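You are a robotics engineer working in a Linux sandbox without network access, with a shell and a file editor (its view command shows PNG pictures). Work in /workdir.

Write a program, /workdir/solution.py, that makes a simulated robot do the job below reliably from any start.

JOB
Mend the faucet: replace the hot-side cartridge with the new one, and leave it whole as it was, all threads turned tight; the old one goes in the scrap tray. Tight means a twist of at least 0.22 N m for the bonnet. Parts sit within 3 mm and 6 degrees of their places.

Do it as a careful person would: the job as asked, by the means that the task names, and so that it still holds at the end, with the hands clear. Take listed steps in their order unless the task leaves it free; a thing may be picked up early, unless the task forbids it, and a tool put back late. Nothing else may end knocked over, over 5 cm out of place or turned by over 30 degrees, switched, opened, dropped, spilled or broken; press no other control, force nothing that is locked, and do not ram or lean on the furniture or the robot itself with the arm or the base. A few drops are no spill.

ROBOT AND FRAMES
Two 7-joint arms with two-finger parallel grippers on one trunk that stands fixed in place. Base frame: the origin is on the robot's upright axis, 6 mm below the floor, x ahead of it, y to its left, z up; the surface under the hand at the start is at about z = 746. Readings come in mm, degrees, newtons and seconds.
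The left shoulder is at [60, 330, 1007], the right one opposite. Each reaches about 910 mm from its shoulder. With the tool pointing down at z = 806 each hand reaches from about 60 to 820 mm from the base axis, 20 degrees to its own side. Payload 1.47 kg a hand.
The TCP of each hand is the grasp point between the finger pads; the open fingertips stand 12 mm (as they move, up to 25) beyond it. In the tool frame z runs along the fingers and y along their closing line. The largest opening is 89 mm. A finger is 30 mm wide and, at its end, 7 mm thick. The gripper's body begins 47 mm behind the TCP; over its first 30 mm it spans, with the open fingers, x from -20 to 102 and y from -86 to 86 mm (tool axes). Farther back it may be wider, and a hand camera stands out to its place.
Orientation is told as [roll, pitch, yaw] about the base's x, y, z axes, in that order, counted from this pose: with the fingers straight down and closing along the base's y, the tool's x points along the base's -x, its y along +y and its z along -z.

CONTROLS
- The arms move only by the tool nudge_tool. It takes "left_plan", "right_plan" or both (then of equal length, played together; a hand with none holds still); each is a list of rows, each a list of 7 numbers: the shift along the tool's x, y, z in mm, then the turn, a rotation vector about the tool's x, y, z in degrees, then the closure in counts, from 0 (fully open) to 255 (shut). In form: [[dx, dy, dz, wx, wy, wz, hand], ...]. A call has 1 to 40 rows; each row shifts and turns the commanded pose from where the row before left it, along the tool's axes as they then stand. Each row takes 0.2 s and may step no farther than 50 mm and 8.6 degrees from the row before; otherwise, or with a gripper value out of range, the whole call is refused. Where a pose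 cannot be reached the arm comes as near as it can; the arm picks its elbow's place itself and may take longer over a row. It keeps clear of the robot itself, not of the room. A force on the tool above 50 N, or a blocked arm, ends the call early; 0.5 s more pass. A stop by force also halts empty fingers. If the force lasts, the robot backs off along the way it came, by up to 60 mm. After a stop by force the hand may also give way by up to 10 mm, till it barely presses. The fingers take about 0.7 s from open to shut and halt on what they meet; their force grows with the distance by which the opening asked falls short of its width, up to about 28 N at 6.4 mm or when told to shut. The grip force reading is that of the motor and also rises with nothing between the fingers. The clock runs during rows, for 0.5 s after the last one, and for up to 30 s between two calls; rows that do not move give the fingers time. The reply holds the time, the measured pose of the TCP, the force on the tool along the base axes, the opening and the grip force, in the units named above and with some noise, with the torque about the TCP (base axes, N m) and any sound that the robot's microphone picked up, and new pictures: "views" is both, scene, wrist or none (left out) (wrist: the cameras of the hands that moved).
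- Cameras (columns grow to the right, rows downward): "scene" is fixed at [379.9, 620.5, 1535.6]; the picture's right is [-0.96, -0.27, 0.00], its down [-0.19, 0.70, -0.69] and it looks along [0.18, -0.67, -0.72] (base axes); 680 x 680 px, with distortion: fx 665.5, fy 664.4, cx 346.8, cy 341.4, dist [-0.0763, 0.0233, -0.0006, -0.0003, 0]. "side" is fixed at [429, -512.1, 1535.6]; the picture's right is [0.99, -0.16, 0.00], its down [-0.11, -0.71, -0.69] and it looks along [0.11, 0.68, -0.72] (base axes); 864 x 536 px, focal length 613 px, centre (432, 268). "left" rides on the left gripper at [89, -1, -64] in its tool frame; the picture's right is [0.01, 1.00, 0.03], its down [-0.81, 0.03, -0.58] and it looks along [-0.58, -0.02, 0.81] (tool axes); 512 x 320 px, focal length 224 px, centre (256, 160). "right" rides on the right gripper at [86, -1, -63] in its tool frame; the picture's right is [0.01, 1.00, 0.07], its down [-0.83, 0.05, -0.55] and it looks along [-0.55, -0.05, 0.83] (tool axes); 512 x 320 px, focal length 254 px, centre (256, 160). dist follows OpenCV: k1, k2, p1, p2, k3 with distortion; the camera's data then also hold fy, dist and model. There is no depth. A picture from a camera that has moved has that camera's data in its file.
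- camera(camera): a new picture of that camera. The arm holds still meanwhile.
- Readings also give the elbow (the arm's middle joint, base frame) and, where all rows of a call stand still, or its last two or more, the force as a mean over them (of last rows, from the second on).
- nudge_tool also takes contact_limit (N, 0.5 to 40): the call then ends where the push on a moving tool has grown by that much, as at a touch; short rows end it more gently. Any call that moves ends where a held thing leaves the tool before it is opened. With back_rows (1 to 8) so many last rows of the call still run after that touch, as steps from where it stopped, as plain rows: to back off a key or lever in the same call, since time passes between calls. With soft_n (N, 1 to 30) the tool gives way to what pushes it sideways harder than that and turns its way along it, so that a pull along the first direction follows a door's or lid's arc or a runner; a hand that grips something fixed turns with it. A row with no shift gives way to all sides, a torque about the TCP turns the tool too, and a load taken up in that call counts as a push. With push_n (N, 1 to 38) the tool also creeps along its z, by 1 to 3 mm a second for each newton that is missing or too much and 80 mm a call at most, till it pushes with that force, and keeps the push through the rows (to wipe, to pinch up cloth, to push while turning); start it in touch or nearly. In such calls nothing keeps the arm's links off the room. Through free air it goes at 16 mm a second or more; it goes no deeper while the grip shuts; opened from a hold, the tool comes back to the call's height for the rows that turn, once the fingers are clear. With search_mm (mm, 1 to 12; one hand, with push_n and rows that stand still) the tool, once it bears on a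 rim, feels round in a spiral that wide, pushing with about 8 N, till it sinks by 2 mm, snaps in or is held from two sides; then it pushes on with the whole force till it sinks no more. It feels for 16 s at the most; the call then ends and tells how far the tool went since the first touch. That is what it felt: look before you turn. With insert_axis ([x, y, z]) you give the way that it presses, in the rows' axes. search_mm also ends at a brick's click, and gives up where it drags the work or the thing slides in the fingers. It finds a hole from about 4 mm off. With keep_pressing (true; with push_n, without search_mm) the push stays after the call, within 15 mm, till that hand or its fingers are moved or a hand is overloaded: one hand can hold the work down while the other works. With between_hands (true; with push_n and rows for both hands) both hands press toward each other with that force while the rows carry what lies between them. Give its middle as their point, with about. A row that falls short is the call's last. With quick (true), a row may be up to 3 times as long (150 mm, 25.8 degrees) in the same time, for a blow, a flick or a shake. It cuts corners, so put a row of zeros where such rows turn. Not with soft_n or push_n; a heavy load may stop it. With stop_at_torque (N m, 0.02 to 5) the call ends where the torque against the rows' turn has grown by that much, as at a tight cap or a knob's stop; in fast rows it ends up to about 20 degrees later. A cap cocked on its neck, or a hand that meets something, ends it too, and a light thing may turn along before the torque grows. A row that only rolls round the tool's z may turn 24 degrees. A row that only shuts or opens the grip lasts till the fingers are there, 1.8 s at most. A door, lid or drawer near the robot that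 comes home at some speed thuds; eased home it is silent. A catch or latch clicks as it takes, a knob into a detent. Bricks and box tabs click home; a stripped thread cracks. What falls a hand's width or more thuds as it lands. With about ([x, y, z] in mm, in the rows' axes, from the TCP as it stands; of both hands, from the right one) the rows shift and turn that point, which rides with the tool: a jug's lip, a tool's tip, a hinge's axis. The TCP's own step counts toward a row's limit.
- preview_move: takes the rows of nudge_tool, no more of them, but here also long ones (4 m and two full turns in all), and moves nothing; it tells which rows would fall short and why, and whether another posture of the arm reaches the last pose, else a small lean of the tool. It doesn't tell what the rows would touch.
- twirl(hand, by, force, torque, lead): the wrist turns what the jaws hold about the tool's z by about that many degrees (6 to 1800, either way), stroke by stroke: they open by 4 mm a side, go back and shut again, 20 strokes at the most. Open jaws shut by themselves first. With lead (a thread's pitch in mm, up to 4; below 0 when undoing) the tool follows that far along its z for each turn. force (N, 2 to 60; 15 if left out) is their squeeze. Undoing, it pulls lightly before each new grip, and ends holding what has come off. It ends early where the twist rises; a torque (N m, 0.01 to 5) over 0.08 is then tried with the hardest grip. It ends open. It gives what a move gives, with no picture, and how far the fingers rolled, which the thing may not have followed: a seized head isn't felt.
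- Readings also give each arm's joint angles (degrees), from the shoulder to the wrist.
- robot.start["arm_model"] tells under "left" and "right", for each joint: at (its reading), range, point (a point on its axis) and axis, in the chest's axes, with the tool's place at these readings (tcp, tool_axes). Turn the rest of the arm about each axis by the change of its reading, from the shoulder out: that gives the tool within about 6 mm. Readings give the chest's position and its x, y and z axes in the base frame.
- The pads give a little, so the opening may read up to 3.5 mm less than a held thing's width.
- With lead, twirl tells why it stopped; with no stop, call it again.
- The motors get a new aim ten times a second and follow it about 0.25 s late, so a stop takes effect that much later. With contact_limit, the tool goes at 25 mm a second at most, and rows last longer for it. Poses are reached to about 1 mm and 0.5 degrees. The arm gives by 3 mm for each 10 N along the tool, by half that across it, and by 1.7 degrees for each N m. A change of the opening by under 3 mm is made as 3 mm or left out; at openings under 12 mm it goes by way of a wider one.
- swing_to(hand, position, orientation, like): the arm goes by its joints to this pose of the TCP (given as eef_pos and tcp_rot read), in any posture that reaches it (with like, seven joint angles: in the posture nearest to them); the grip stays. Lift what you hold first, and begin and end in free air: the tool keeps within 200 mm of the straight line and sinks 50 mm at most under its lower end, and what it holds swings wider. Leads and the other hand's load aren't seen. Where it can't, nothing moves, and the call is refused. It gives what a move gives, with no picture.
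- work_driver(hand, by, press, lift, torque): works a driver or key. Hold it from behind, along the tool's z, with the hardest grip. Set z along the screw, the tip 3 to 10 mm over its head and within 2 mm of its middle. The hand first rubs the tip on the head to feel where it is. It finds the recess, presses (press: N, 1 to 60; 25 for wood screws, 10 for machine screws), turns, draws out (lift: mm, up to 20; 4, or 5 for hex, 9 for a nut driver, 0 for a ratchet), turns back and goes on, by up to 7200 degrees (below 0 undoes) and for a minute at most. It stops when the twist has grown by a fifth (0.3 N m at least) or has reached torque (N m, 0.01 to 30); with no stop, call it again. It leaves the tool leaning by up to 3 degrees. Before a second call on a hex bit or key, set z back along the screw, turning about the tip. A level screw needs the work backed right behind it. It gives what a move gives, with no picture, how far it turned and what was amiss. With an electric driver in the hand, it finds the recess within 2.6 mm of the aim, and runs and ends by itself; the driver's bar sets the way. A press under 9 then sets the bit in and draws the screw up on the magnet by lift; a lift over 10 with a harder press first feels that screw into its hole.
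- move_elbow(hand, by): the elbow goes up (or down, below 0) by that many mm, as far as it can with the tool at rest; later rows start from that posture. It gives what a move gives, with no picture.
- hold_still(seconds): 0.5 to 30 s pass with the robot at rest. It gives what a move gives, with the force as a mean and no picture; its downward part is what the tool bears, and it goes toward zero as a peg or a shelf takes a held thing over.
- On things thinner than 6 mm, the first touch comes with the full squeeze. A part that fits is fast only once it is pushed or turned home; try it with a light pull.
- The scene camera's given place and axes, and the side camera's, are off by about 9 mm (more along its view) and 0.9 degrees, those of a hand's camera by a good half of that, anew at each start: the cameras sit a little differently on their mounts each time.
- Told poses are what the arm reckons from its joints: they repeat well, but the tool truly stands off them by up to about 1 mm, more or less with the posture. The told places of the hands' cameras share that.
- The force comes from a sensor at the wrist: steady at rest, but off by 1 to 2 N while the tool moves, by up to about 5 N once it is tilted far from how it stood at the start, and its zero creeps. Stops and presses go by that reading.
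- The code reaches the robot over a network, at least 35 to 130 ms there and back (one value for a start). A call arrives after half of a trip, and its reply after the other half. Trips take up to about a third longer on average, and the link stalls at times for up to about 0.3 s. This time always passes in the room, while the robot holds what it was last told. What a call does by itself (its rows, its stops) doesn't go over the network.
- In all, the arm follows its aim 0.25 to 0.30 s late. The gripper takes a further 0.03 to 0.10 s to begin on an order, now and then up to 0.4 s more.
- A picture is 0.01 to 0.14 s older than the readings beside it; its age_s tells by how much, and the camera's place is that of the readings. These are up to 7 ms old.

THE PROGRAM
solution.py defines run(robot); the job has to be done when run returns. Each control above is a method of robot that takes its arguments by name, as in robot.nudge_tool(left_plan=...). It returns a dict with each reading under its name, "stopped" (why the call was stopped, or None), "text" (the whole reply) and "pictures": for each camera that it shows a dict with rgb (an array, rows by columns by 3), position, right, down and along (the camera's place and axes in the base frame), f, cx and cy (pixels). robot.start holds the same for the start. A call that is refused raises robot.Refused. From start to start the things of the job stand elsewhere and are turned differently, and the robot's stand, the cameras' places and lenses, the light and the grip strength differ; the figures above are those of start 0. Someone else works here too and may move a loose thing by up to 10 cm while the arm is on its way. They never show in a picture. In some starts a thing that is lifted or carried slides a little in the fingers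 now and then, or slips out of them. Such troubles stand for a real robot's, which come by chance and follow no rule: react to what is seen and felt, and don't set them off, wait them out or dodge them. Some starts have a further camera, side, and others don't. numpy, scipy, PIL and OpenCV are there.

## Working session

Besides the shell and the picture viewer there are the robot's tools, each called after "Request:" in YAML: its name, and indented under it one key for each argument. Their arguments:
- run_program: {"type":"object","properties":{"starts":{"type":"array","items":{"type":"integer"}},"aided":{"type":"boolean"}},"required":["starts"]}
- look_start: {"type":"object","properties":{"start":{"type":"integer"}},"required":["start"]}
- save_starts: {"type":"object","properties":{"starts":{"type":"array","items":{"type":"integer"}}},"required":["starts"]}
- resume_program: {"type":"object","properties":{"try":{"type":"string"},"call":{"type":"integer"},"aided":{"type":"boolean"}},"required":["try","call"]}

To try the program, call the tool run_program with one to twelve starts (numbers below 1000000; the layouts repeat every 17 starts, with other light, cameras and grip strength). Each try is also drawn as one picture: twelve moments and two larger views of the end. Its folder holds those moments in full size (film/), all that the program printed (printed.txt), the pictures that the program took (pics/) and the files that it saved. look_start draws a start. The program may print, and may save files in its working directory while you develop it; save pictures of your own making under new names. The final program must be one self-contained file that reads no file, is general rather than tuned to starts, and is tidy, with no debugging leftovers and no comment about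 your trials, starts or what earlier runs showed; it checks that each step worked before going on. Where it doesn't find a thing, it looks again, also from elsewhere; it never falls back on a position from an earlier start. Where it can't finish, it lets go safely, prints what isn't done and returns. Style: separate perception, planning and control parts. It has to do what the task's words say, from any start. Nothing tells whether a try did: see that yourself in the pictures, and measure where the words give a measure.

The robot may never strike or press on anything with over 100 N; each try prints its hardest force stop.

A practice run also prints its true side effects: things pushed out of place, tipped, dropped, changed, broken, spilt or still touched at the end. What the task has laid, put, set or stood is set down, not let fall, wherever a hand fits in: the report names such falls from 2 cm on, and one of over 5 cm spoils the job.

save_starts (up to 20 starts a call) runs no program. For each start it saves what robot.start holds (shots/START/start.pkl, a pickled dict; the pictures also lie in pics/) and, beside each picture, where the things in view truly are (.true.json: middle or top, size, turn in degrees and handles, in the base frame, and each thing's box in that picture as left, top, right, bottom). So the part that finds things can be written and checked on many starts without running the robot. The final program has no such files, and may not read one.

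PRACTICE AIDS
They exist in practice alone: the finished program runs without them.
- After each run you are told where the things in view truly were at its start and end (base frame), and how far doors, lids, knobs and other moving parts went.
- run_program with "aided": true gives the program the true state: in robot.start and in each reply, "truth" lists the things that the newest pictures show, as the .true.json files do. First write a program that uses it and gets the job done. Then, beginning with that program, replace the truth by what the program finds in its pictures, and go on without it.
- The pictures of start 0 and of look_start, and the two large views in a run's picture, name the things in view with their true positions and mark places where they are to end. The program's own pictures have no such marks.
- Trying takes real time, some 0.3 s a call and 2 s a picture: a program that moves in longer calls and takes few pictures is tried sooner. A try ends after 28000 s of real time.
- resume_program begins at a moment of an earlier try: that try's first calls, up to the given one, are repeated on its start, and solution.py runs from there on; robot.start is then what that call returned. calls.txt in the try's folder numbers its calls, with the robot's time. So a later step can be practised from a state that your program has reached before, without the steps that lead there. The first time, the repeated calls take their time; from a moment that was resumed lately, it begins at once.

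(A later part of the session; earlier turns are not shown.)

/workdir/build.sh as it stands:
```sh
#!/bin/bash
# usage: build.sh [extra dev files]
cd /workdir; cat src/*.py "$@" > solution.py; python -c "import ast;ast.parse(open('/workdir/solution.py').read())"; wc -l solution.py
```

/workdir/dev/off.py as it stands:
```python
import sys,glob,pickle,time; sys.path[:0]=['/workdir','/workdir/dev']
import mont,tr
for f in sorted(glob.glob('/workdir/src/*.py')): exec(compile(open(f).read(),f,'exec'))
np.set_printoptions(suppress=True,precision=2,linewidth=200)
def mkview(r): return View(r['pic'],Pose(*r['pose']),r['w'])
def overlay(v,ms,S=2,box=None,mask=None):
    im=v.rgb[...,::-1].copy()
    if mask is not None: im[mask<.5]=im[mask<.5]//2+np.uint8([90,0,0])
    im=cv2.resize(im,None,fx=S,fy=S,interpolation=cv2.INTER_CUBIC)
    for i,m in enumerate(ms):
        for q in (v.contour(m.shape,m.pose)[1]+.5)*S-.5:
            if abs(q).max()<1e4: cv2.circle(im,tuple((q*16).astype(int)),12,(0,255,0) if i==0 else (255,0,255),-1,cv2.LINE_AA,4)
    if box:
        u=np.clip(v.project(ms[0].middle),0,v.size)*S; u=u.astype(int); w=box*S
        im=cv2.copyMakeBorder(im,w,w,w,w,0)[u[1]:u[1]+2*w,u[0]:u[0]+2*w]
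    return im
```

```bash
cd /workdir && cat src/d_planning* src/e_control*
```

```text
# ======================================================================================
# Planning
# ======================================================================================

CAMERA_PLACE = np.array([88.0, 0.0, -64.0])
FULL_OPENING = 88.8
GRIP_ROOM = 26.0
LEAST_GAP = 3.0


class Reach:
    """What one arm can reach, and how it gets there without passing the end of its wrist's roll."""

    def __init__(self, side):
        self.sign = 1 if side == "left" else -1
        self.shoulder = np.array([60.0, 330.0 * self.sign, 1007.0])

    def split(self, pose):
        """A pose as place, lean vector and roll; the wrist's range ends at rolls of 0 and 360."""
        lean = swing(-UP, pose.z)
        yaw = bearing(-turn(-lean) @ pose.axes[:, 0])
        return np.r_[pose.place, lean, self.sign * (yaw - bearing(pose.place - self.shoulder)) % 360]

    def join(self, parts):
        yaw = bearing(parts[:3] - self.shoulder) + self.sign * parts[6]
        return Pose(parts[:3], turn(parts[3:6]) @ turn(UP * yaw) @ TOOL_DOWN)

    def stretch(self, pose):
        """The distance from the shoulder to the wrist."""
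        x, y, z = pose.local(self.shoulder)
        return np.hypot(np.hypot(x, y) - 76, z + 247)

    def spare(self, pose):
        """How far a pose is from the limits of the arm's stretch and roll, and from the other, resting arm."""
        stretch = self.stretch(pose)
        from_other = apart(pose.apply([(0, 0, 0), (0, 0, -247)]), np.array([190, -400 * self.sign, 0])).min()
        return min(645 - stretch, stretch - 220, 160 - abs(self.split(pose)[6] - 180), from_other - 300)

    def raised(self, parts, z):
        """A split pose lifted to at least a height, and drawn in as far as the arm's length asks."""
        parts = np.r_[parts[:2], max(z, parts[2]), parts[3:]]
        parts[:3] -= 1.2 * max(self.stretch(self.join(parts)) - 645, 0) * level(bearing(parts[:3] - self.shoulder))
        return parts


# ---- Ways through free air ------------------------------------------------------------

def stops(way, stride, angle):
    """Split poses along a way, no farther apart than a stride and an angle."""
    for start, end in zip(way, way[1:]):
        change = end - start
        count = int(np.ceil(np.hypot(np.linalg.norm(change[:3]) / stride, np.linalg.norm(change[3:]) / angle)))
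        yield from np.linspace(start, end, count + 1)[1:]


def route(room, reach, start, goal, opening, hold):
    """The corners of a low, clear way between two split poses: up, across and down.

    From under the spout or the like, the way first steps aside.
    """
    def gap(stop):
        return room.clearance(reach.join(stop), opening, hold)

    def needed(stop):
        """Near its ends a way may be as narrow as they are."""
        return min(25, *(min(0.7 * width, width - 1) + 0.2 * apart(stop[:3], end[:3]) for end, width in ends))

    def is_clear(way):
        return all(gap(stop) >= needed(stop) for stop in stops(way, 12, 8))

    def foot_of_climb(end):
        steps = [(0, 0)] + list(product((25, 50, 90), range(0, 360, 45)))
        for foot in (end + np.r_[length * level(heading), 0, 0, 0, 0] for length, heading in steps):
            if reach.stretch(reach.join(foot)) <= max(645, reach.stretch(reach.join(end))):
                if is_clear([end, foot, reach.raised(foot, heights[4])]):
                    return foot
        return end

    ends = [(end, gap(end)) for end in (start, goal)]
    heights = room.faucet.bench + np.arange(160, 460, 25)
    first, last = foot_of_climb(start), foot_of_climb(goal)
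    for z in heights:
        way = [start, first, reach.raised(first, z), reach.raised(last, z), last, goal]
        if is_clear(way):
            return way
    raise Trouble("there is no clear way for the hand")


# ---- Where to look from ---------------------------------------------------------------

def aimed_at(target, distance, yaw, lean):
    """The tool's pose in which its camera has a target in the free middle of the picture."""
    return tool_pose(target, yaw, lean) @ Pose(-CAMERA_PLACE - distance * turn([0, -32, 0]) @ UP)


def viewpoints(room, reach, target, distance, count):
    """Poses from which the hand camera sees a target, from sides as different as possible."""
    around = target + 14 * np.vstack([level(np.arange(0, 360, 60.0)), UP])
    options, chosen = [], []
    for yaw, lean in product(range(0, 360, 20), (0, -20, 25)):
        pose = aimed_at(target, distance, yaw, lean)
        if reach.spare(pose) > 10 and pose.place[2] > room.faucet.bench + 95 and room.clearance(pose, FULL_OPENING) > 30:
            eye = pose.apply(CAMERA_PLACE)
            merit = 2 * in_sight(eye, around, room.balls).mean() - abs(lean) / 80 + min(reach.spare(pose), 80) / 400
            options.append((pose, unit(eye - target), merit))
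    while options and len(chosen) < count:
        totals = [merit + 2 * min([0.7] + [np.linalg.norm(side - other[1]) for other in chosen])
                  for _, side, merit in options]
        chosen.append(options.pop(np.argmax(totals)))
    return [option[0] for option in chosen]


# ---- How to take a part and where to leave it -----------------------------------------

@dataclass
class Hold:
    """A part between the fingers: its pose in the tool frame, and its width there."""
    part: Thing
    pose: Pose
    width: float

    @property
    def opening(self):
        return min(self.width + GRIP_ROOM, FULL_OPENING)

    @property
    def lean(self):
        """By how much the tool leans about its closing line when the part is upright."""
        return np.degrees(np.arctan2(self.pose.z[0], -self.pose.z[2]))

    @property
    def is_straight(self):
        return abs(self.lean) < 0.5

    def tool_at(self, part_pose):
        return part_pose @ self.pose.inverse()


def holds(part, pinch):
    """The ways to take a part by a pinch as it stands or lies, with the fingertips off the floor."""
    floor = part.pose.apply(part.shape.points)[:, 2].min()
    pads = corners(finger_boxes(pinch.width)[[0, 4]])
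    for yaw, sign in product(pinch.yaws, (1, -1)):
        turned = part.pose @ Pose(np.zeros(3), turn(UP * yaw))
        point, closing = turned.apply(pinch.point), sign * turned.axes[:, 1]
        slope, slant = abs(closing[2]), turn(swing(level(bearing(closing)), closing))
        for lean in pinch.leans if slope < 0.3 else ():
            axes = slant @ tool_pose(point, bearing(closing) - 90, lean).axes
            too_low = floor + 2.5 + slope * GRIP_ROOM / 2 - point[2] - (pads @ axes[2]).min()
            to_pad_edge = axes @ [np.clip(-lean / 2, -15, 15), 0, fingertip(pinch.width)]
            share = max(too_low / -to_pad_edge[2], 0)
            if share < 0.78:
                yield Hold(part, Pose(point - share * to_pad_edge, axes).inverse() @ part.pose, pinch.width)


def way_out(faucet, pose):
    """The direction in which a hand draws back: straight up from the faucet, elsewhere more along itself."""
    return UP if apart(pose.place, faucet.hot) < 20 else unit(0.5 * UP - pose.z)


def hover(faucet, hold, part_pose):
    """From where a hand goes straight to take or leave a part."""
    pose = hold.tool_at(part_pose)
    return pose.shifted(hold.part.lift * way_out(faucet, pose))


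def ease(room, reach, hold, part_pose):
    """How well a hand can take or leave a part at a pose; minus infinity where it cannot."""
    pose, above = hold.tool_at(part_pose), hover(room.faucet, hold, part_pose)
    spare = min(reach.spare(pose), reach.spare(above))
    if spare < 0 or not room.off_floor(pose, finger_boxes(hold.width), 0.5):
        return -np.inf
    passes = [(Pose(place, pose.axes), hold.opening) for place in np.linspace(pose.place, above.place, 4)]
    gap = 25.0
    for hand in passes + [(above, hold.width, hold)]:
        gap = min(gap, room.clearance(*hand))
        if gap < LEAST_GAP:
            return -np.inf
    seen = in_sight(above.apply(CAMERA_PLACE), part_pose.apply(hold.part.shape.points[::20]), room.balls)
    return gap / 10 + min(spare, 50) / 50 + seen.mean() - (180 - pose.tilt) / 20


def best_goal(room, reach, hold, goals):
    """The pose among goals at which a held part is left most easily, after its merit."""
    return max([(-np.inf, None)] + [(ease(room, reach, hold, goal), goal) for goal in goals], key=itemgetter(0))


def plan_carry(room, reach, part, goals):
    """The hold and goal that suit best, or None. goals(hold) gives the poses that would do."""
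    for pinch in part.pinches if part.pose.tilt < 10 else part.spare_pinches:
        picks = [(ease(room, reach, hold, part.pose), hold) for hold in holds(part, pinch)
                 if hold.is_straight or not part.mounted or part.slides_out]
        plans = []
        for merit, hold in sorted(picks, key=itemgetter(0), reverse=True):
            if np.isinf(merit) or len(plans) == 6:
                break
            goal_merit, goal = best_goal(room, reach, hold, goals(hold))
            if goal:
                plans.append((merit + goal_merit, hold, goal))
        if plans:
            return max(plans, key=itemgetter(0))[1:]
    return None


def placings(spots, tilt, hold):
    """Poses in which a held part can be let go on some spots with a given tilt, the fingers level."""
    leans = {(hold.lean + sign * tilt + 180) % 360 - 180 for sign in (-1, 1)}
    return [resting(hold.part.shape, tool_pose(spot, yaw, lean).axes @ hold.pose.axes, spot, spot[2])
            for lean in leans if -36 < lean < 66 for spot in spots for yaw in range(0, 360, 20)]


def layings(room, reach, spots, hold):
    """Poses in which a held part can be laid on its side, turned so that another grip can stand it up."""
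    def can_stand_up(pose):
        lying = replace(hold.part, pose=pose)
        return any(-36 < regrip.lean < 66 and np.isfinite(ease(room, reach, regrip, pose))
                   for pinch in lying.spare_pinches for regrip in holds(lying, pinch))

    return list(filter(can_stand_up, placings(spots, 86, hold)))


def seatings(hold):
    """The poses in which a part, held along its axis, fits its seat: a round one turned any way."""
    seat = hold.part.seat
    yaws = range(0, 360, 20) if hold.part.shape.period == 1 else [0]
    return [Pose(seat.place, turn(UP * yaw) @ seat.axes) for yaw in yaws if hold.is_straight]


def free_spots(room, bare, near):
    """A few bare points of the bench with room around them, as near to a point as possible."""
    spots = []
    for spot in sorted(bare, key=lambda point: apart(point, near)):
        roomy = (apart(room.solids[:, :3], spot) - room.solids[:, 3]).min() > 70
        if roomy and room.leaflet.local(spot)[0] < -120 and all(apart(spot, other) > 70 for other in spots):
            spots.append(spot)
    return spots[:4]


# ======================================================================================
# Control
# ======================================================================================

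class Link:
    """The robot, its latest readings, and the sounds that it has picked up."""

    def __init__(self, robot):
        self.robot, self.readings, self.heard = robot, dict(robot.start), ""

    def call(self, control, **arguments):
        try:
            reply = getattr(self.robot, control)(**arguments)
        except self.robot.Refused as refusal:
            raise Trouble(f"the robot refused a call ({refusal})") from refusal
        self.readings.update(reply)
        self.heard += reply.get("text", "").partition("heard:")[2]
        return reply


class Arm:
    """One arm with its gripper and camera."""

    def __init__(self, link, side):
        self.link, self.side, self.reach = link, side, Reach(side)
        self.asked = FULL_OPENING
        self.hold = None
        self.mount = None

    def read(self, name):
        return np.array(self.link.readings[f"{self.side}_{name}"], float)

    @property
    def pose(self):
        axes = Rotation.from_euler("xyz", self.read("tcp_rot"), degrees=True).as_matrix() @ TOOL_DOWN
        return Pose(self.read("eef_pos"), axes)

    @property
    def split_pose(self):
        """The pose, split, with the roll on the side of its range on which the wrist joint stands."""
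        parts = self.reach.split(self.pose)
        parts[6] += 360 * round((self.read("joint angles")[6] + 180 - parts[6]) / 360)
        return parts

    @property
    def opening(self):
        return float(self.read("gripper_width"))

    @property
    def is_holding(self):
        return self.hold is not None and abs(self.opening - self.hold.width) < 2 + 0.12 * self.hold.width

    def upright_at(self, place):
        """The pose with the fingers straight down at a place, and the wrist rolled about as it is."""
        return self.reach.join(np.r_[place, 0, 0, 0, np.clip(self.split_pose[6], 40, 320)])

    @property
    def rest_pose(self):
        """A pose beside the trunk, high above the bench."""
        return self.upright_at(self.reach.shoulder + [260, 140 * self.reach.sign, 100])

    @property
    def is_resting(self):
        return np.linalg.norm(self.pose.place - self.rest_pose.place) < 30

    @property
    def is_wound_up(self):
        """Whether the upper arm has turned so far that the shoulder may run into the end of its range."""
        return abs(self.read("joint angles")[2]) > 60

    def unwind(self):
        """Swing into the posture with the elbow straight up. The hand has to be in free air."""
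        self.link.call("swing_to", hand=self.side, position=self.read("eef_pos").tolist(),
                       orientation=self.read("tcp_rot").tolist(),
                       like=[0, 0, 0, 110, 0, 90, float(self.split_pose[6] - 180)])

    def view(self):
        picture = self.link.call("camera", camera=self.side)["pictures"][self.side]
        return View(picture, self.pose, self.opening).correct(self.mount or Pose(np.zeros(3)))

    def play(self, rows, **options):
        """Run rows until they end or are stopped, and give the last reply."""
        closure = int(np.clip(255 * (1 - self.asked / FULL_OPENING), 0, 255))
        rows = [[*map(float, row), closure] for row in rows]
        for first in range(0, len(rows), 40):
            reply = self.link.call("nudge_tool", **{f"{self.side}_plan": rows[first:first + 40]}, **options)
            if self.hold and not self.is_holding:
                raise Mishap(f"the {self.hold.part.name} slipped out of the fingers")
            if reply["stopped"]:
                break
        return reply

    def follow(self, poses, stride, **options):
        """Go through some poses, in rows of at most a stride."""
        here, rows = self.pose, []
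        for goal in poses:
            start, spin = here, turn_vector(goal.axes @ here.axes.T)
            count = int(max(np.linalg.norm(goal.place - start.place) / stride, np.linalg.norm(spin) / 8.5)) + 1
            for share in np.arange(1, count + 1) / count:
                there = Pose(start.place + share * (goal.place - start.place), turn(share * spin) @ start.axes)
                step, here = here.inverse() @ there, there
                rows.append([*step.place, *turn_vector(step.axes)])
        return self.play(rows + [[0] * 6], **options)

    def sweep(self, way):
        """Go through free air along a way of split poses."""
        reply = self.follow(map(self.reach.join, stops(way, 36, 7.5)), 45)
        if reply["stopped"] or np.linalg.norm(self.pose.place - way[-1][:3]) > 15:
            raise Trouble(f"the {self.side} arm fell short of its aim")

    def feel(self, goal, limit=6.0, stride=5.0):
        """Go straight to a pose, and tell whether a push of limit newtons stopped the hand."""
        return bool(self.follow([goal], stride, contact_limit=limit)["stopped"])

    def slide(self, goal, limit=8.0):
        """Go straight to a pose where nothing ought to be in the way."""
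        if self.feel(goal, limit):
            raise Trouble(f"something is in the way of the {self.side} hand")

    def set_opening(self, opening):
        self.asked = opening
        self.play([[0] * 6])

    def grip(self, hold):
        self.set_opening(hold.width - 14)
        self.hold = hold
        if not self.is_holding:
            self.release()
            raise Trouble(f"the fingers missed the {hold.part.name}")

    def release(self):
        hold, self.hold = self.hold, None
        self.set_opening(hold.opening)

    def search(self, push):
        """Press the held part down and feel round until it sinks."""
        self.play([[0] * 6] * 10, push_n=push, search_mm=3)

    def twirl(self, by, torque):
        """Turn what stands between the fingers along its thread; give the reason for an early end, if any."""
        lead = THREAD_PITCH if by > 0 else -THREAD_PITCH
        return self.link.call("twirl", hand=self.side, by=by, lead=lead, force=28, torque=torque)["stopped"] or ""
```

```bash
cd /workdir && cat src/f_job*; cat dev/harness.py
```

```text
# ======================================================================================
# The job
# ======================================================================================

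TIGHTENING_TORQUE = 0.4
LOOSENING_TORQUE = 1.5
PATIENCE = 14


class Workplace:
    """Takes the hands about the bench and keeps track of where things are."""

    def __init__(self, arms):
        self.arms = arms
        self.faucet = self.leaflet = self.bare = None
        self.things, self.overview = [], []

    def room(self, without=None):
        return Room(self.faucet, self.leaflet, [t for t in self.things if t.pose and t is not without])

    def arms_near(self, point):
        return sorted(self.arms, key=lambda arm: apart(arm.reach.shoulder, point))

    def go(self, arm, goal):
        way = [arm.split_pose, arm.reach.split(goal)]
        if self.faucet:
            way = route(self.room(arm.hold and arm.hold.part), arm.reach, *way, arm.opening, arm.hold)
        arm.sweep(way)

    def rest_arms(self, but=None):
        for arm in self.arms:
            if arm is not but and not arm.is_resting:
                self.go(arm, arm.rest_pose)
                arm.unwind()

    def travel(self, arm, goal, opening=None):
        """Take a hand to a pose. Where its opening is to change, it goes with the narrower one."""
        self.rest_arms(but=None if arm.is_wound_up else arm)
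        if opening is not None and opening < arm.asked:
            arm.set_opening(opening)
        self.go(arm, goal)
        if opening is not None and opening > arm.asked:
            arm.set_opening(opening)

    def views_from(self, arm, poses):
        views = []
        for pose in sorted(poses, key=lambda pose: arm.reach.split(pose)[6] * (180 - arm.split_pose[6])):
            self.travel(arm, pose, FULL_OPENING)
            views.append(arm.view())
        return views

    # ---- The faucet ----

    def spot_faucet(self):
        """Look down on the bench, stretch by stretch, until pictures show both caps."""
        self.rest_arms()
        for x, y in product((650, 480), (60, 290, -170, 175, -55, 520, -400)):
            target = np.array([x, y, BENCH_Z + CAP_HEIGHT])
            arm = self.arms_near(target)[0]
            outward = bearing(target - arm.reach.shoulder)
            poses = [aimed_at(target, 250, 180, 30), aimed_at(target, 280, outward + 35 * arm.reach.sign, 0)]
            views = self.views_from(arm, poses)
            caps = find_caps(views, target[2])
            if caps is not None:
                self.faucet = Faucet(*caps)
                self.leaflet = find_leaflet(views, self.faucet)
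                return
        raise Trouble("the faucet is nowhere to be seen")

    def sight_caps(self, arm, sides, distance):
        """Views around some caps, until each is sighted thrice, and their (view, side, pixel) sightings."""
        caps = self.faucet.caps
        poses = viewpoints(self.room(), arm.reach, caps[sides].mean(axis=0), distance, 8)
        views, sightings = [], []
        for batch in (poses[:4], poses[4:6], poses[6:]):
            for view in self.views_from(arm, batch):
                views.append(view)
                pixels = [cap_pixel(view, side, caps[side]) for side in sides]
                sightings += [(view, side, pixel) for side, pixel in zip(sides, pixels) if pixel is not None]
            if all(sum(sighting[1] == side for sighting in sightings) >= 3 for side in sides):
                return views, sightings
        raise Trouble("the handles' caps cannot be made out")

    def measure_faucet(self):
        """Place the faucet and the nearer hand's camera: from afar, from near by, and by touch."""
        def place_by(sightings, caps, doubt):
            caps, arm.mount, miss = adjust(sightings, caps, doubt)
            if miss > 0.6:
                raise Trouble("the pictures of the faucet do not agree")
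            self.faucet = Faucet(*caps)

        self.spot_faucet()
        arm = self.arms_near(self.faucet.hot)[0]
        self.overview, far = self.sight_caps(arm, [HOT, COLD], 240)
        place_by(far, self.faucet.caps, 30)
        close_views, close = self.sight_caps(arm, [HOT], 135)
        place_by(far + close, self.faucet.caps, 30)
        z = self.feel_top(arm, self.faucet.hot)
        place_by(far + close, np.array([at_height(cap, z) for cap in self.faucet.caps]), [30, 30, 0.2] * 2)
        views = [view.correct(arm.mount) for view in self.overview + close_views]
        self.leaflet = find_leaflet(self.overview, self.faucet)
        self.bare = bare_spots(views, self.faucet, 44)
        return close_views

    def feel_top(self, arm, top, push=None):
        """The height of a top under the shut fingertips, after pressing on it if a push is given."""
        tip = UP * fingertip(0)
        above = arm.upright_at(top + tip + UP * 24)
        self.travel(arm, above, 0)
        for force in (push, 3) if push else (3,):
            if not arm.feel(above.shifted(-UP * (36 + force)), force, stride=1.5):
                raise Trouble("the fingertips met nothing on the faucet")
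            height = (arm.pose.place - tip)[2]
            arm.feel(arm.pose.shifted(UP * 4), 40)
        arm.slide(above)
        return height

    # ---- Loose things ----

    def calibrate(self, arm):
        """Measure how the second hand's camera sits, once the faucet's place is known."""
        if arm.mount is None:
            sightings = self.sight_caps(arm, [COLD], 230)[1] + self.sight_caps(arm, [COLD], 150)[1]
            arm.mount = adjust(sightings, self.faucet.caps, 0.3)[1]

    def look(self, target, distance, thing):
        """Two views of a thing at a target, by the nearest hand that is ready and can get them."""
        for arm in sorted(self.arms_near(target), key=lambda arm: (arm.mount is None, arm.is_resting)):
            for farther in (0, 50, 100):
                poses = viewpoints(self.room(thing), arm.reach, target, distance + farther, 2)
                if len(poses) == 2:
                    self.calibrate(arm)
                    return self.views_from(arm, poses)
        return []

    def outlooks(self, thing, last_seen):
        """Sets of views: around where a thing was last seen, then all over the bench."""
        if last_seen is None:
            yield self.overview
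        else:
            yield self.look(at_height(last_seen, self.faucet.bench), 320, thing)
        for x, y in ((-120, 0), (50, 0), (-60, 240), (-60, -240), (-300, 150), (-300, -150), (-150, 480), (-150, -480)):
            yield self.look(self.faucet.frame.apply([x, y, 0]), 320, thing)

    def find(self, thing):
        """Search for a loose thing, and make sure of it from near by."""
        last_seen = thing.middle if thing.pose else None
        thing.pose = None
        room = self.room()
        taken = [other.middle for other in self.things if other.pose and other.pinches and thing.pinches]

        def open_bench(points):
            wanted = (self.leaflet.local(points)[..., 0] < 0) & (apart(points, self.faucet.frame.place) < 620)
            return wanted & np.all([apart(points, spot) > 22 for spot in taken], axis=0)

        def is_near(spot, points):
            return apart(points, spot) < 35

        distance = 130 + np.ptp(thing.shape.points, axis=0).max()
        roughs = (rough for views in self.outlooks(thing, last_seen)
                  for rough in find_resting(thing, views, room, open_bench) if rough.score > 0.7 * thing.sure)
        best = Match(thing.shape, None)
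        for rough in roughs:
            close = self.look(rough.middle, distance, thing)
            best = best_of([best] + find_resting(thing, close, room, partial(is_near, rough.middle), near=True))
            if best.score > 1.15 * thing.sure:
                break
        if best.score < 0.85 * thing.sure:
            raise Trouble(f"the {thing.name} is nowhere to be seen")
        thing.shape, thing.pose = best.shape, best.pose

    def confirm(self, thing, views):
        """Whether some views show a thing about where it is thought to be; if so, note just where."""
        match = polish(thing, thing.pose, views, self.room(thing).balls)
        confirmed = match.score > 0.85 * thing.sure and apart(match.middle, thing.middle) < 12
        if confirmed:
            thing.shape, thing.pose = match.shape, match.pose
        return confirmed

    def inspect_seat(self, part, rises):
        """The best match for a part on the faucet's axis, from a new look."""
        views = self.look(part.seat.apply(UP * part.shape.height), 150, part)
        return fit_on_axis(part, views, self.room(part), rises)

    def trace(self, part):
        """Find a part that has left the fingers: it may have stayed on the faucet."""
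        part.mounted = False
        if apart(part.middle, self.faucet.hot) < 30:
            match = self.inspect_seat(part, range(0, 25, 3))
            if match.score > part.sure:
                part.pose, part.mounted = match.pose, True
                return
        self.find(part)


class Repair:
    """The steps of the repair. Each checks its outcome, and can be tried again after a mishap."""

    def __init__(self, robot):
        self.link = Link(robot)
        self.place = Workplace([Arm(self.link, side) for side in ("left", "right")])
        self.handle = self.bonnet = self.old = self.new = self.tray = None

    @property
    def faucet(self):
        return self.place.faucet

    @property
    def arms(self):
        """Both arms, first the one that works on the hot side."""
        return self.place.arms_near(self.faucet.hot)

    def steps(self):
        return [("find the faucet", self.find_faucet),
                ("find the new cartridge", lambda: self.place.find(self.new)),
                ("find the scrap tray", lambda: self.place.find(self.tray)),
                ("pull the handle off", lambda: self.take_off(self.handle)),
                ("unscrew the bonnet", lambda: self.take_off(self.bonnet)),
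                ("put the old cartridge in the tray", self.scrap),
                ("seat the new cartridge", lambda: self.fit(self.new, self.press_cartridge)),
                ("screw the bonnet tight", lambda: self.fit(self.bonnet, self.tighten_bonnet)),
                ("press the handle on", lambda: self.fit(self.handle, self.press_handle))]

    def attempt(self, step):
        spent = 0
        while True:
            try:
                if spent:
                    self.recover()
                return step()
            except Trouble as trouble:
                spent += trouble.cost
                if spent > PATIENCE:
                    raise

    def recover(self):
        """Draw the hands back, put aside what they hold, and find what has slipped out of them."""
        for arm in self.arms if self.faucet else ():
            hold = arm.hold
            if hold and not arm.is_holding:
                hold.part.pose = arm.pose @ hold.pose
                arm.release()
            rise = np.clip(self.faucet.hot[2] + 45 - arm.pose.place[2], 0, 90)
            if rise:
                arm.feel(arm.pose.shifted(rise * way_out(self.faucet, arm.pose)), 40)
            if arm.hold:
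                hold.part.mounted = False
                self.put_aside(arm)
            elif hold:
                self.place.trace(hold.part)

    def find_faucet(self):
        views = self.place.measure_faucet()
        scale = self.faucet.scale
        self.handle, self.bonnet, self.tray = handle(scale), bonnet(scale), scrap_tray()
        self.old, self.new = cartridge("old cartridge", scale, -1), cartridge("new cartridge", scale, 1)
        for part, height in ((self.handle, HANDLE_SEAT), (self.bonnet, BONNET_SEAT), (self.old, CARTRIDGE_SEAT)):
            part.pose = part.seat = Pose(self.faucet.on_axis(height))
            part.mounted = True
        self.new.seat = self.old.seat
        self.handle.seat.axes = fit_on_axis(self.handle, views, self.place.room(), [0]).pose.axes
        self.place.things = [self.handle, self.bonnet, self.old, self.new, self.tray]

    # ---- Taking and leaving ----

    def plan(self, part, choices):
        """The arm, hold and goal for the first choice of goals that can be met, or None."""
        if part.pose is None:
            self.place.find(part)
        for goals, arm in product(choices, self.arms):
            plan = plan_carry(self.place.room(part), arm.reach, part, goals)
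            if plan:
                return arm, *plan
        return None

    def reach_for(self, arm, hold):
        """Bring the open fingers around a part, after a last look at it."""
        part = hold.part
        self.place.calibrate(arm)
        self.place.travel(arm, hover(self.faucet, hold, part.pose), hold.opening)
        if not part.mounted and not self.place.confirm(part, [arm.view()]):
            expected = part.pose
            self.place.find(part)
            if np.linalg.norm(part.pose.place - expected.place) > 3 or part.pose.z @ expected.z < 0.99:
                raise Mishap(f"the {part.name} does not stay where it was seen")
            self.place.travel(arm, hover(self.faucet, hold, part.pose), hold.opening)
        arm.slide(hold.tool_at(part.pose), 5)

    def unscrew(self, arm, hold):
        """Turn the bonnet up its thread until it follows a light pull."""
        part = hold.part
        for by in (1080, 360, 360, 360, 360):
            ending = arm.twirl(-by, LOOSENING_TORQUE)
            part.pose = fit_in_hand(arm.view(), part.shape, arm.pose @ hold.pose).pose
            if "come off" in ending:
                return
            around = hold.tool_at(part.pose)
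            arm.slide(around)
            arm.grip(hold)
            if not arm.feel(around.shifted(UP * 8), stride=1.5):
                part.pose = arm.pose @ hold.pose
                return
            arm.release()
            arm.slide(around)
        raise Trouble("the bonnet does not come off")

    def pick(self, arm, hold):
        part = hold.part
        self.reach_for(arm, hold)
        if part is self.bonnet and part.mounted:
            self.unscrew(arm, hold)
        arm.grip(hold)
        gripped = refine(part.shape, part.pose, [arm.view()], NO_BALLS, [1, 1, 0.01, 0.01, 0.01, 2]).pose
        hold.pose = arm.pose.inverse() @ gripped
        arm.slide(hover(self.faucet, hold, gripped), 40 if part.mounted else 12)
        part.mounted = False

    def bring_over(self, arm, goal):
        """Carry the held part to just above a pose, and see how it sits in the fingers by now."""
        hold = arm.hold
        self.place.travel(arm, hover(self.faucet, hold, goal))
        view = arm.view()
        hold.pose = arm.pose.inverse() @ fit_in_hand(view, hold.part.shape, arm.pose @ hold.pose).pose
        return view

    def set_down(self, arm, goal):
        pose = arm.hold.tool_at(goal)
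        if arm.feel(pose.shifted(UP * 14), 4) or not arm.feel(pose.shifted(-UP * 12), 3.5, stride=1.5):
            self.place.bare = self.place.bare[apart(self.place.bare, goal.place) > 60]
            raise Trouble(f"the {arm.hold.part.name} finds no footing")
        self.let_go(arm, goal)

    def let_go(self, arm, goal):
        hold = arm.hold
        left = arm.pose @ hold.pose
        righted = turn(swing(left.z, UP)) if goal.tilt < 10 else np.eye(3)
        hold.part.pose = Pose(at_height(left.place, goal.place[2]), righted @ left.axes)
        arm.release()
        arm.slide(hover(self.faucet, hold, left))

    def parkings(self, part):
        """Choices of goals on the open bench: upright if one grip can do that, else on its side."""
        near = self.faucet.hot + 150 * level(bearing(self.arms[0].reach.shoulder - self.faucet.hot))
        room = self.place.room(part)
        spots = free_spots(room, self.place.bare, near)
        return [partial(placings, spots, 0), partial(layings, room, self.arms[0].reach, spots)]

    def put_aside(self, arm):
        part = arm.hold.part
        for goals in self.parkings(part):
            _, goal = best_goal(self.place.room(part), arm.reach, arm.hold, goals(arm.hold))
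            if goal:
                self.bring_over(arm, goal)
                self.set_down(arm, goal)
                if goal.tilt > 10:
                    self.place.find(part)
                return
        raise Trouble(f"there is no room for the {part.name}")

    def park(self, part):
        plan = self.plan(part, self.parkings(part))
        if not plan:
            raise Trouble(f"no hand can get at the {part.name}")
        arm, hold, _ = plan
        self.pick(arm, hold)
        self.put_aside(arm)

    def fetch(self, part, choices):
        """Take a part in a grip that suits one of its goals, by way of the open bench if need be."""
        for _ in range(5):
            plan = self.plan(part, choices)
            if plan:
                arm, hold, goal = plan
                self.pick(arm, hold)
                return arm, goal
            self.park(part)
        raise Trouble(f"no grip suits the {part.name}")

    # ---- Taking apart ----

    def take_off(self, part):
        if part.mounted:
            self.park(part)

    def is_scrapped(self):
        """Look at the tray, and tell whether the old cartridge is in it."""
        views = self.place.look(self.tray.middle, 250, self.old) if self.tray.pose else []
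        for thing in (self.tray, self.old):
            if not (thing.pose and self.place.confirm(thing, views)):
                self.place.find(thing)
        return self.tray.shape.surrounds(self.tray.pose.local(self.old.middle), margin=8)

    def scrap(self):
        if not self.old.mounted and self.is_scrapped():
            return
        middle, *ends = self.tray.pose.apply([(x, 0, TRAY_FLOOR) for x in (0, -22, 22)])
        arm, goal = self.fetch(self.old, [partial(placings, spots, 0) for spots in ([middle], ends)])
        if not self.place.confirm(self.tray, [self.bring_over(arm, goal)]):
            raise Mishap("the tray does not stay where it was seen")
        self.set_down(arm, goal)
        if not self.is_scrapped():
            raise Trouble("the old cartridge is not in the tray")

    # ---- Putting together ----

    def fit(self, part, fasten):
        if not part.mounted:
            self.insert(*self.fetch(part, [seatings]))
        if not fasten(self.arms[0]):
            self.place.trace(part)
            self.take_off(part)
            raise Trouble(f"the {part.name} does not sit as it should")

    def insert(self, arm, goal):
        """Lower the held part onto its seat; where it catches on an edge, feel round for the way in."""
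        hold, part = arm.hold, arm.hold.part
        entry = self.faucet.on_axis(SOCKET_TOP if part is self.new else STEM_TOP)
        end = self.faucet.on_axis(THREAD_START) if part is self.bonnet else goal.place

        def is_down():
            return (arm.pose @ hold.pose).place[2] < end[2] + 3

        for _ in range(3):
            self.bring_over(arm, goal)
            if not arm.feel(hold.tool_at(Pose(entry + UP * 5, goal.axes)), 4):
                arm.feel(hold.tool_at(goal).shifted(-UP * 4), 4, stride=2)
                if not is_down():
                    arm.search(15)
                if is_down():
                    part.mounted = True
                    return self.let_go(arm, Pose(end, goal.axes))
            arm.slide(arm.pose.shifted(UP * (hover(self.faucet, hold, goal).place - arm.pose.place)), 40)
        raise Trouble(f"the {part.name} does not go onto its seat")

    def press_cartridge(self, arm):
        top = self.faucet.on_axis(STEM_TOP)
        return any(self.place.feel_top(arm, top, push) < top[2] + 1.5 for push in (10, 25, 38))

    def tighten_bonnet(self, arm):
        plan = plan_carry(self.place.room(self.bonnet), arm.reach, self.bonnet, seatings)
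        if not plan:
            raise Trouble("no hand can get at the bonnet")
        hold = plan[0]
        self.reach_for(arm, hold)
        lowest = hold.tool_at(self.bonnet.seat).place
        for by in (900, 360, 360, 360, 360):
            is_tight = "rose to the torque" in arm.twirl(by, TIGHTENING_TORQUE)
            if is_tight:
                break
            arm.slide(Pose(at_height(lowest, max(lowest[2], arm.pose.place[2])), arm.pose.axes))
        arm.set_opening(hold.opening)
        arm.slide(arm.pose.shifted(UP * 70))
        match = self.place.inspect_seat(self.bonnet, range(0, 10, 2))
        self.bonnet.pose = match.pose
        return is_tight and match.pose.place[2] < self.bonnet.seat.place[2] + 2.2

    def press_handle(self, arm):
        self.link.heard = ""
        for _ in range(2):
            rise = self.place.feel_top(arm, self.faucet.hot, 38) - self.faucet.hot[2]
            if rise < 0.4 or "snap" in self.link.heard:
                break
        match = self.place.inspect_seat(self.handle, [0])
        askew = np.linalg.norm(turn_vector(match.pose.axes @ self.handle.seat.axes.T))
        return abs(rise) < 1.5 and askew < 4.5


def run(robot):
    repair = Repair(robot)
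    steps = repair.steps()
    try:
        while steps:
            repair.attempt(steps[0][1])
            del steps[0]
        print("The faucet is mended, and the old cartridge is in the scrap tray.")
    except Trouble as trouble:
        print(f"Stopped, because {trouble}. Not done: " + "; ".join(name for name, _ in steps) + ".")
        with suppress(Trouble):
            repair.recover()
    try:
        repair.attempt(repair.place.rest_arms)
    except Trouble as trouble:
        print(f"The hands are not back at rest, because {trouble}.")


# ---- development harness ----
import sys, pickle, time, traceback
np.set_printoptions(suppress=True, precision=1, linewidth=220)
_REC = []; _T = {}; _N = [0]; _DEPTH=[0]
def _truth(reply):
    ch = []
    for t in reply.get('truth', []) or []:
        n = t['name']
        if n == 'bonnet':
            c = _T.get('cold cross handle')
            if c is None or apart(np.array(t['centre']), np.array(c['centre'])) < 6: continue
        if n in ('bonnet', 'hot cross handle', 'cold cross handle', 'new cartridge', 'hot-side cartridge', 'scrap dish'):
            key = lambda t: ([int(v) for v in t.get('centre', t.get('top'))], int(t.get('yaw', 0)), t.get('tilt'))
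            if n not in _T or key(_T[n]) != key(t): ch.append((n[:5], *key(t)))
            _T[n] = t
    if ch: print('      T', *ch)
_call = Link.call
def _logged(self, control, **a):
    r = _call(self, control, **a); _N[0] += 1
    side = a.get('hand') or a.get('camera') or ('left' if 'left_plan' in a else 'right')
    st = [f.name for f in traceback.extract_stack()[:-1] if f.name not in ('play', 'follow', 'w', '<lambda>', 'go')][-3:]
    if control != 'camera':
        extra = [l.replace('hand out of reach, approached as far as the arm can','SHORT')[:130] for l in r['text'].split('\n') if not l.startswith(('left_', 'right_', 'chest', 'time_s')) and 'joints allow' not in l]
        extra = [('TOUCH' + e[14:18] if 'changed by as much' in e else e) for e in extra]
        o = {k[:6]: (len(v) if k.endswith('plan') else v) for k, v in a.items() if k != 'hand'}
        g = lambda n: np.array(r[f'{side}_{n}'])
        print(f"#{_N[0]} t{r['time_s']:.0f}", '>'.join(st), *[f'{k}={v}' for k, v in o.items()], g('eef_pos'), g('tcp_rot'), 'F', g('force'), 'Mz', g('moment')[2], 'w', g('gripper_width'), 'j%d,%d' % tuple(g('joint angles')[[2,6]]), *extra)
    else: print(f'#{_N[0]} pic', side)
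    _truth(r)
    return r
Link.call = _logged
_view = Arm.view
def _v(self):
    v = _view(self); v.n = _N[0]
    _REC.append(dict(n=_N[0], cam=self.side, pic=self.link.readings['pictures'][self.side], pose=(v.tool.place, v.tool.axes), w=v.opening, truth=dict(_T), mount=self.mount and (self.mount.place, self.mount.axes),
                     tag=traceback.extract_stack()[-2].name))
    return v
Arm.view = _v
def _wrap(owner, name, fmt):
    f = owner[name] if isinstance(owner, dict) else getattr(owner, name)
    def w(*a, **k):
        t = time.process_time(); _DEPTH[0] += 1
        try: r = f(*a, **k)
        finally: _DEPTH[0] -= 1
        if not _DEPTH[0]: print('   *', name, fmt(r, *a), '%.1fs' % (time.process_time() - t))
        return r
    if isinstance(owner, dict): owner[name] = w
    else: setattr(owner, name, w)
_m = lambda m: f'{m.middle} tilt{m.pose.tilt:.0f} yaw{bearing(m.pose.axes[:, 0]):.0f} s{m.score:.2f}'
_G = globals()
_wrap(_G, 'adjust', lambda r, s, *a: f'n={[x[1] for x in s]} {r[0].ravel()} mount {r[1].place} {turn_vector(r[1].axes)} rms {r[2]:.2f}')
_wrap(_G, 'find_caps', lambda r, *a: None if r is None else r.ravel())
_wrap(_G, 'find_leaflet', lambda r, v, F: f'{F.frame.local(r.place)} {bearing(r.axes[:, 0]):.0f} bench {F.bench:.1f} scale {F.scale:.3f}')
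_wrap(_G, 'bare_spots', lambda r, *a: len(r))
_wrap(_G, 'find_resting', lambda r, th, vs, R, w: th.name + ' ' + ' | '.join(_m(m) + ' b%.2f' % brassiness(vs, m, R.balls) for m in r))
_wrap(_G, 'refine', lambda r, s, g, *a: f'{_m(r)} d{r.pose.place - g.place}')
_wrap(_G, 'fit_in_hand', lambda r, v, s, g: f'{_m(r)} d{r.pose.place - g.place}')
_wrap(_G, 'plan_carry', lambda r, *a: r and f'held{r[-2].pose.place} lean{r[-2].lean:.0f} goal{r[-1].place} tilt{r[-1].tilt:.0f}')
_wrap(_G, 'fit_on_axis', lambda r, p, *a: f'{p.name} {_m(r)} d{r.pose.place - p.seat.place}')
_wrap(Workplace, 'confirm', lambda r, w, t, vs: f'{t.name} {r} {_m(fit_resting(t.shape, t.pose, vs, w.room(t).balls))}')
_steps = Repair.steps
def _named(n, f):
    def w(): print('STEP', n); return f()
    return w
Repair.steps = lambda self: [(n, _named(n, f)) for n, f in _steps(self)]
def _tinit(self, m): Exception.__init__(self, m); print('TROUBLE', m)
Trouble.__init__ = _tinit
_run = run
def run(robot):
    out = sys.stdout; sys.stdout = open('log.txt', 'w', buffering=1); t = time.time()
    _truth(robot.start); _truth(robot.start)
    try: _run(robot)
    except Exception: traceback.print_exc(file=sys.stdout); print(traceback.format_exc()[-300:], file=out)
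    print('END real %.0f s cpu %.0f' % (time.time() - t, time.process_time()))
    print(*[l for l in open('log.txt').read().split('\n') if l.startswith(('TROUBLE', 'END', 'Stopped', 'The '))], sep=' | ', file=out)
    pickle.dump(_REC, open('rec.pkl', 'wb'))
```

```bash
cd /workdir && sed -i "s/_wrap(_G, 'find_resting', lambda r, th, vs, R, w:/_wrap(_G, 'find_resting', lambda r, th, vs, R, w, *x:/" dev/harness.py && ./build.sh dev/harness.py && cat dev/t_plan.py && time python dev/t_plan.py 2>&1 | tail -40; cat lg.sh dev/ed.py; ls runs
```

```text
1777 solution.py
exec(open('/workdir/dev/off.py').read())
def world(s):
    T=tr.truth(s); top=lambda n:at_height(T[n][0]['centre'],T[n][0]['foot_top_z'][1])
    F=Faucet(top('hot cross handle'),top('cold cross handle'))
    L=[t for f in glob.glob(f'runs/0[01][81]_start{s}/rec.pkl') if f[5:8] in('008','011') for r in pickle.load(open(f,'rb')) for t in r['truth'] if t['name']=='faucet leaflet']
    if L: ax=turn(UP*(L[0]['yaw']+90)); leaf=Pose(at_height(np.array(L[0]['centre'])-ax[:,0]*88,F.bench),ax)
    else: leaf=F.frame@Pose(np.array([110.,0,0]))
    class R: start={}
    j=Repair(R()); j.place.faucet=F; j.place.leaflet=leaf; sc=F.scale
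    j.handle,j.bonnet,j.tray,j.old,j.new=j.place.things=[handle(sc),bonnet(sc),scrap_tray(),cartridge('old',sc,False),cartridge('new',sc,True)]
    for p,h in((j.handle,HANDLE_SEAT),(j.bonnet,BONNET_SEAT),(j.old,CARTRIDGE_SEAT)): p.pose=p.seat=Pose(F.on_axis(h),F.frame.axes); p.mounted=True
    j.new.seat=j.old.seat; j.new.pose=Pose(at_height(T['new cartridge'][0]['centre'],F.bench)); t=T['scrap dish'][0]; j.tray.pose=Pose(at_height(t['top'],F.bench),turn(UP*t['yaw']))
    j.place.bare=np.array([[x,y,F.bench] for x in range(300,620,20) for y in range(-100,600,20)])
    return j
def show(j,tag,part,ch):
    t=time.time(); p=j.plan(part,ch)
    if not p: print(tag,'NONE %.0fs'%(time.time()-t),end=' | '); return None
    arm,h,g=p; print(tag,arm.side[0],'l%.0f'%h.lean+'*'*int(h.width<10 and np.linalg.norm(h.pose.place)>70),'t%.0f'%g.tilt,'gap%.0f/%.0f'%tuple(j.place.room(part).clearance(h.tool_at(q),h.opening) for q in(part.pose,g)),'%.0fs'%(time.time()-t),end=' | ')
    part.pose=g; part.mounted=False; return p
if __name__=='__main__':
  for s in range(17):
    j=world(s); print(s,end=' ')
    show(j,'H',j.handle,j.parkings(j.handle)); show(j,'B',j.bonnet,j.parkings(j.bonnet))
    m,*e=j.tray.pose.apply([(x,0,TRAY_FLOOR) for x in(0,-22,22)])
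    show(j,'O',j.old,[partial(placings,x,0) for x in([m],e)])
    if not show(j,'N',j.new,[seatings]): show(j,'Np',j.new,j.parkings(j.new)); show(j,'N',j.new,[seatings])
    print([bool(j.plan(p,[seatings])) for p in(j.bonnet,j.handle)])
0 H l l0 t0 gap31/33 1s | B l l0 t0 gap10/49 2s | O l l0 t0 gap21/31 1s | N NONE 8s | Np l l-24 t0 gap17/54 2s | N l l-0 t0 gap58/21 1s | [True, True]
1 H l l0 t0 gap32/25 1s | B l l0 t0 gap8/47 2s | O l l8 t0 gap21/28 1s | N l l0 t0 gap35/21 1s | [True, True]
2 H l l0 t0 gap29/37 1s | B l l0 t0 gap16/42 1s | O l l8 t0 gap19/25 1s | N NONE 4s | Np l l11* t0 gap12/57 3s | N l l-0 t0 gap43/20 1s | [True, True]
3 H l l0 t0 gap30/33 1s | B l l0 t0 gap12/28 1s | O l l0 t0 gap21/29 1s | N l l0 t0 gap42/21 1s | [True, True]
4 H l l0 t0 gap31/32 1s | B l l0 t0 gap12/25 1s | O l l16 t0 gap19/28 1s | N l l0 t0 gap51/21 1s | [True, True]
5 H l l0 t0 gap31/34 1s | B l l0 t0 gap12/37 1s | O l l8 t0 gap20/27 1s | N l l0 t0 gap25/21 1s | [True, True]
6 H l l0 t0 gap31/31 1s | B l l0 t0 gap10/44 2s | O l l0 t0 gap21/3 1s | N l l0 t0 gap70/21 1s | [True, True]
7 H l l0 t0 gap29/38 1s | B l l0 t0 gap16/33 1s | O l l16 t0 gap18/28 1s | N l l0 t0 gap42/20 1s | [True, True]
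8 H l l0 t0 gap29/32 1s | B l l0 t0 gap16/37 1s | O l l-16 t0 gap18/26 1s | N l l0 t0 gap35/20 1s | [True, True]
9 H l l0 t0 gap30/27 1s | B l l0 t0 gap13/31 1s | O l l-24 t0 gap17/8 3s | N l l0 t0 gap123/21 1s | [True, True]
10 H l l0 t0 gap31/40 1s | B l l0 t0 gap12/40 1s | O l l32 t0 gap17/33 1s | N l l0 t0 gap26/21 1s | [True, True]
11 H l l0 t0 gap30/45 1s | B l l0 t0 gap14/41 1s | O l l8 t0 gap20/27 1s | N l l0 t0 gap50/20 1s | [True, True]
12 H l l0 t0 gap31/42 1s | B l l0 t0 gap12/31 1s | O l l0 t0 gap21/16 1s | N NONE 3s | Np l l-25* t0 gap8/54 3s | N l l0 t0 gap50/21 1s | [True, True]
13 H l l0 t0 gap30/37 1s | B l l0 t0 gap13/30 1s | O l l8 t0 gap20/26 1s | N l l0 t0 gap18/20 1s | [True, True]
14 H l l0 t0 gap30/30 1s | B l l0 t0 gap13/40 1s | O l l16 t0 gap18/29 1s | N l l0 t0 gap20/21 1s | [True, True]
15 H l l0 t0 gap29/39 1s | B l l0 t0 gap15/25 1s | O l l16 t0 gap18/25 1s | N l l0 t0 gap73/20 1s | [True, True]
16 H l l0 t0 gap32/37 1s | B l l0 t0 gap9/28 2s | O l l0 t0 gap21/31 1s | N NONE 10s | Np l l-24 t0 gap23/41 2s | N l l-0 t0 gap53/21 1s | [True, True]
#!/bin/bash
# lg.sh run [pattern] [width]
sed -E 's/  */ /g; s/left_p=/n/; s/right_=/Rn/; s/contac=/c/; s/\[ /[/g; s/ \]/]/g; s/ [a-z_<>]+>([a-z_]+>[a-z_]+)/ \1/; s/ Mz [-0-9.]+//; s/positi=.*like=\[[^]]*\]//; s/ [0-9.]+s$//' /workdir/runs/$1/log.txt | grep -E "${2:-.}" | cut -c1-${3:-200}
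def sub(f,a,b,n=1):
    f={'a':'a_geometry','b':'b_models','c':'c_perception','d':'d_planning','e':'e_control','f':'f_job'}.get(f,f)
    f=f if '.' in f else f'/workdir/src/{f}.py'
    s=open(f).read(); assert s.count(a)==n,(f,a,s.count(a)); open(f,'w').write(s.replace(a,b))

def between(f,a,b,new):
    f='/workdir/src/'+{'a':'a_geometry','b':'b_models','c':'c_perception','d':'d_planning','e':'e_control','f':'f_job'}[f]+'.py'
    s=open(f).read(); assert s.count(a)==1,(a,s.count(a)); i=s.index(a); k=s.index(b,i); open(f,'w').write(s[:i]+new+s[k:])
003_start0
004_start0
005_start0
006_start0
007_start0
008_start1
008_start2
008_start3
008_start4
008_start5
008_start6
009_start6
010_start6
011_start10
011_start11
011_start12
011_start13
011_start14
011_start15
011_start16
011_start20
011_start23
011_start7
011_start8
011_start9
012_start3
013_start10
013_start12
013_start14
013_start16
013_start2
013_start9
014_start12
015_start12
016_start0
018_start12
019_start12
020_start12
021_start12
022_start14
022_start16
022_start2
022_start9
real	2m15.598s
user	2m1.141s
sys	0m14.617s
```

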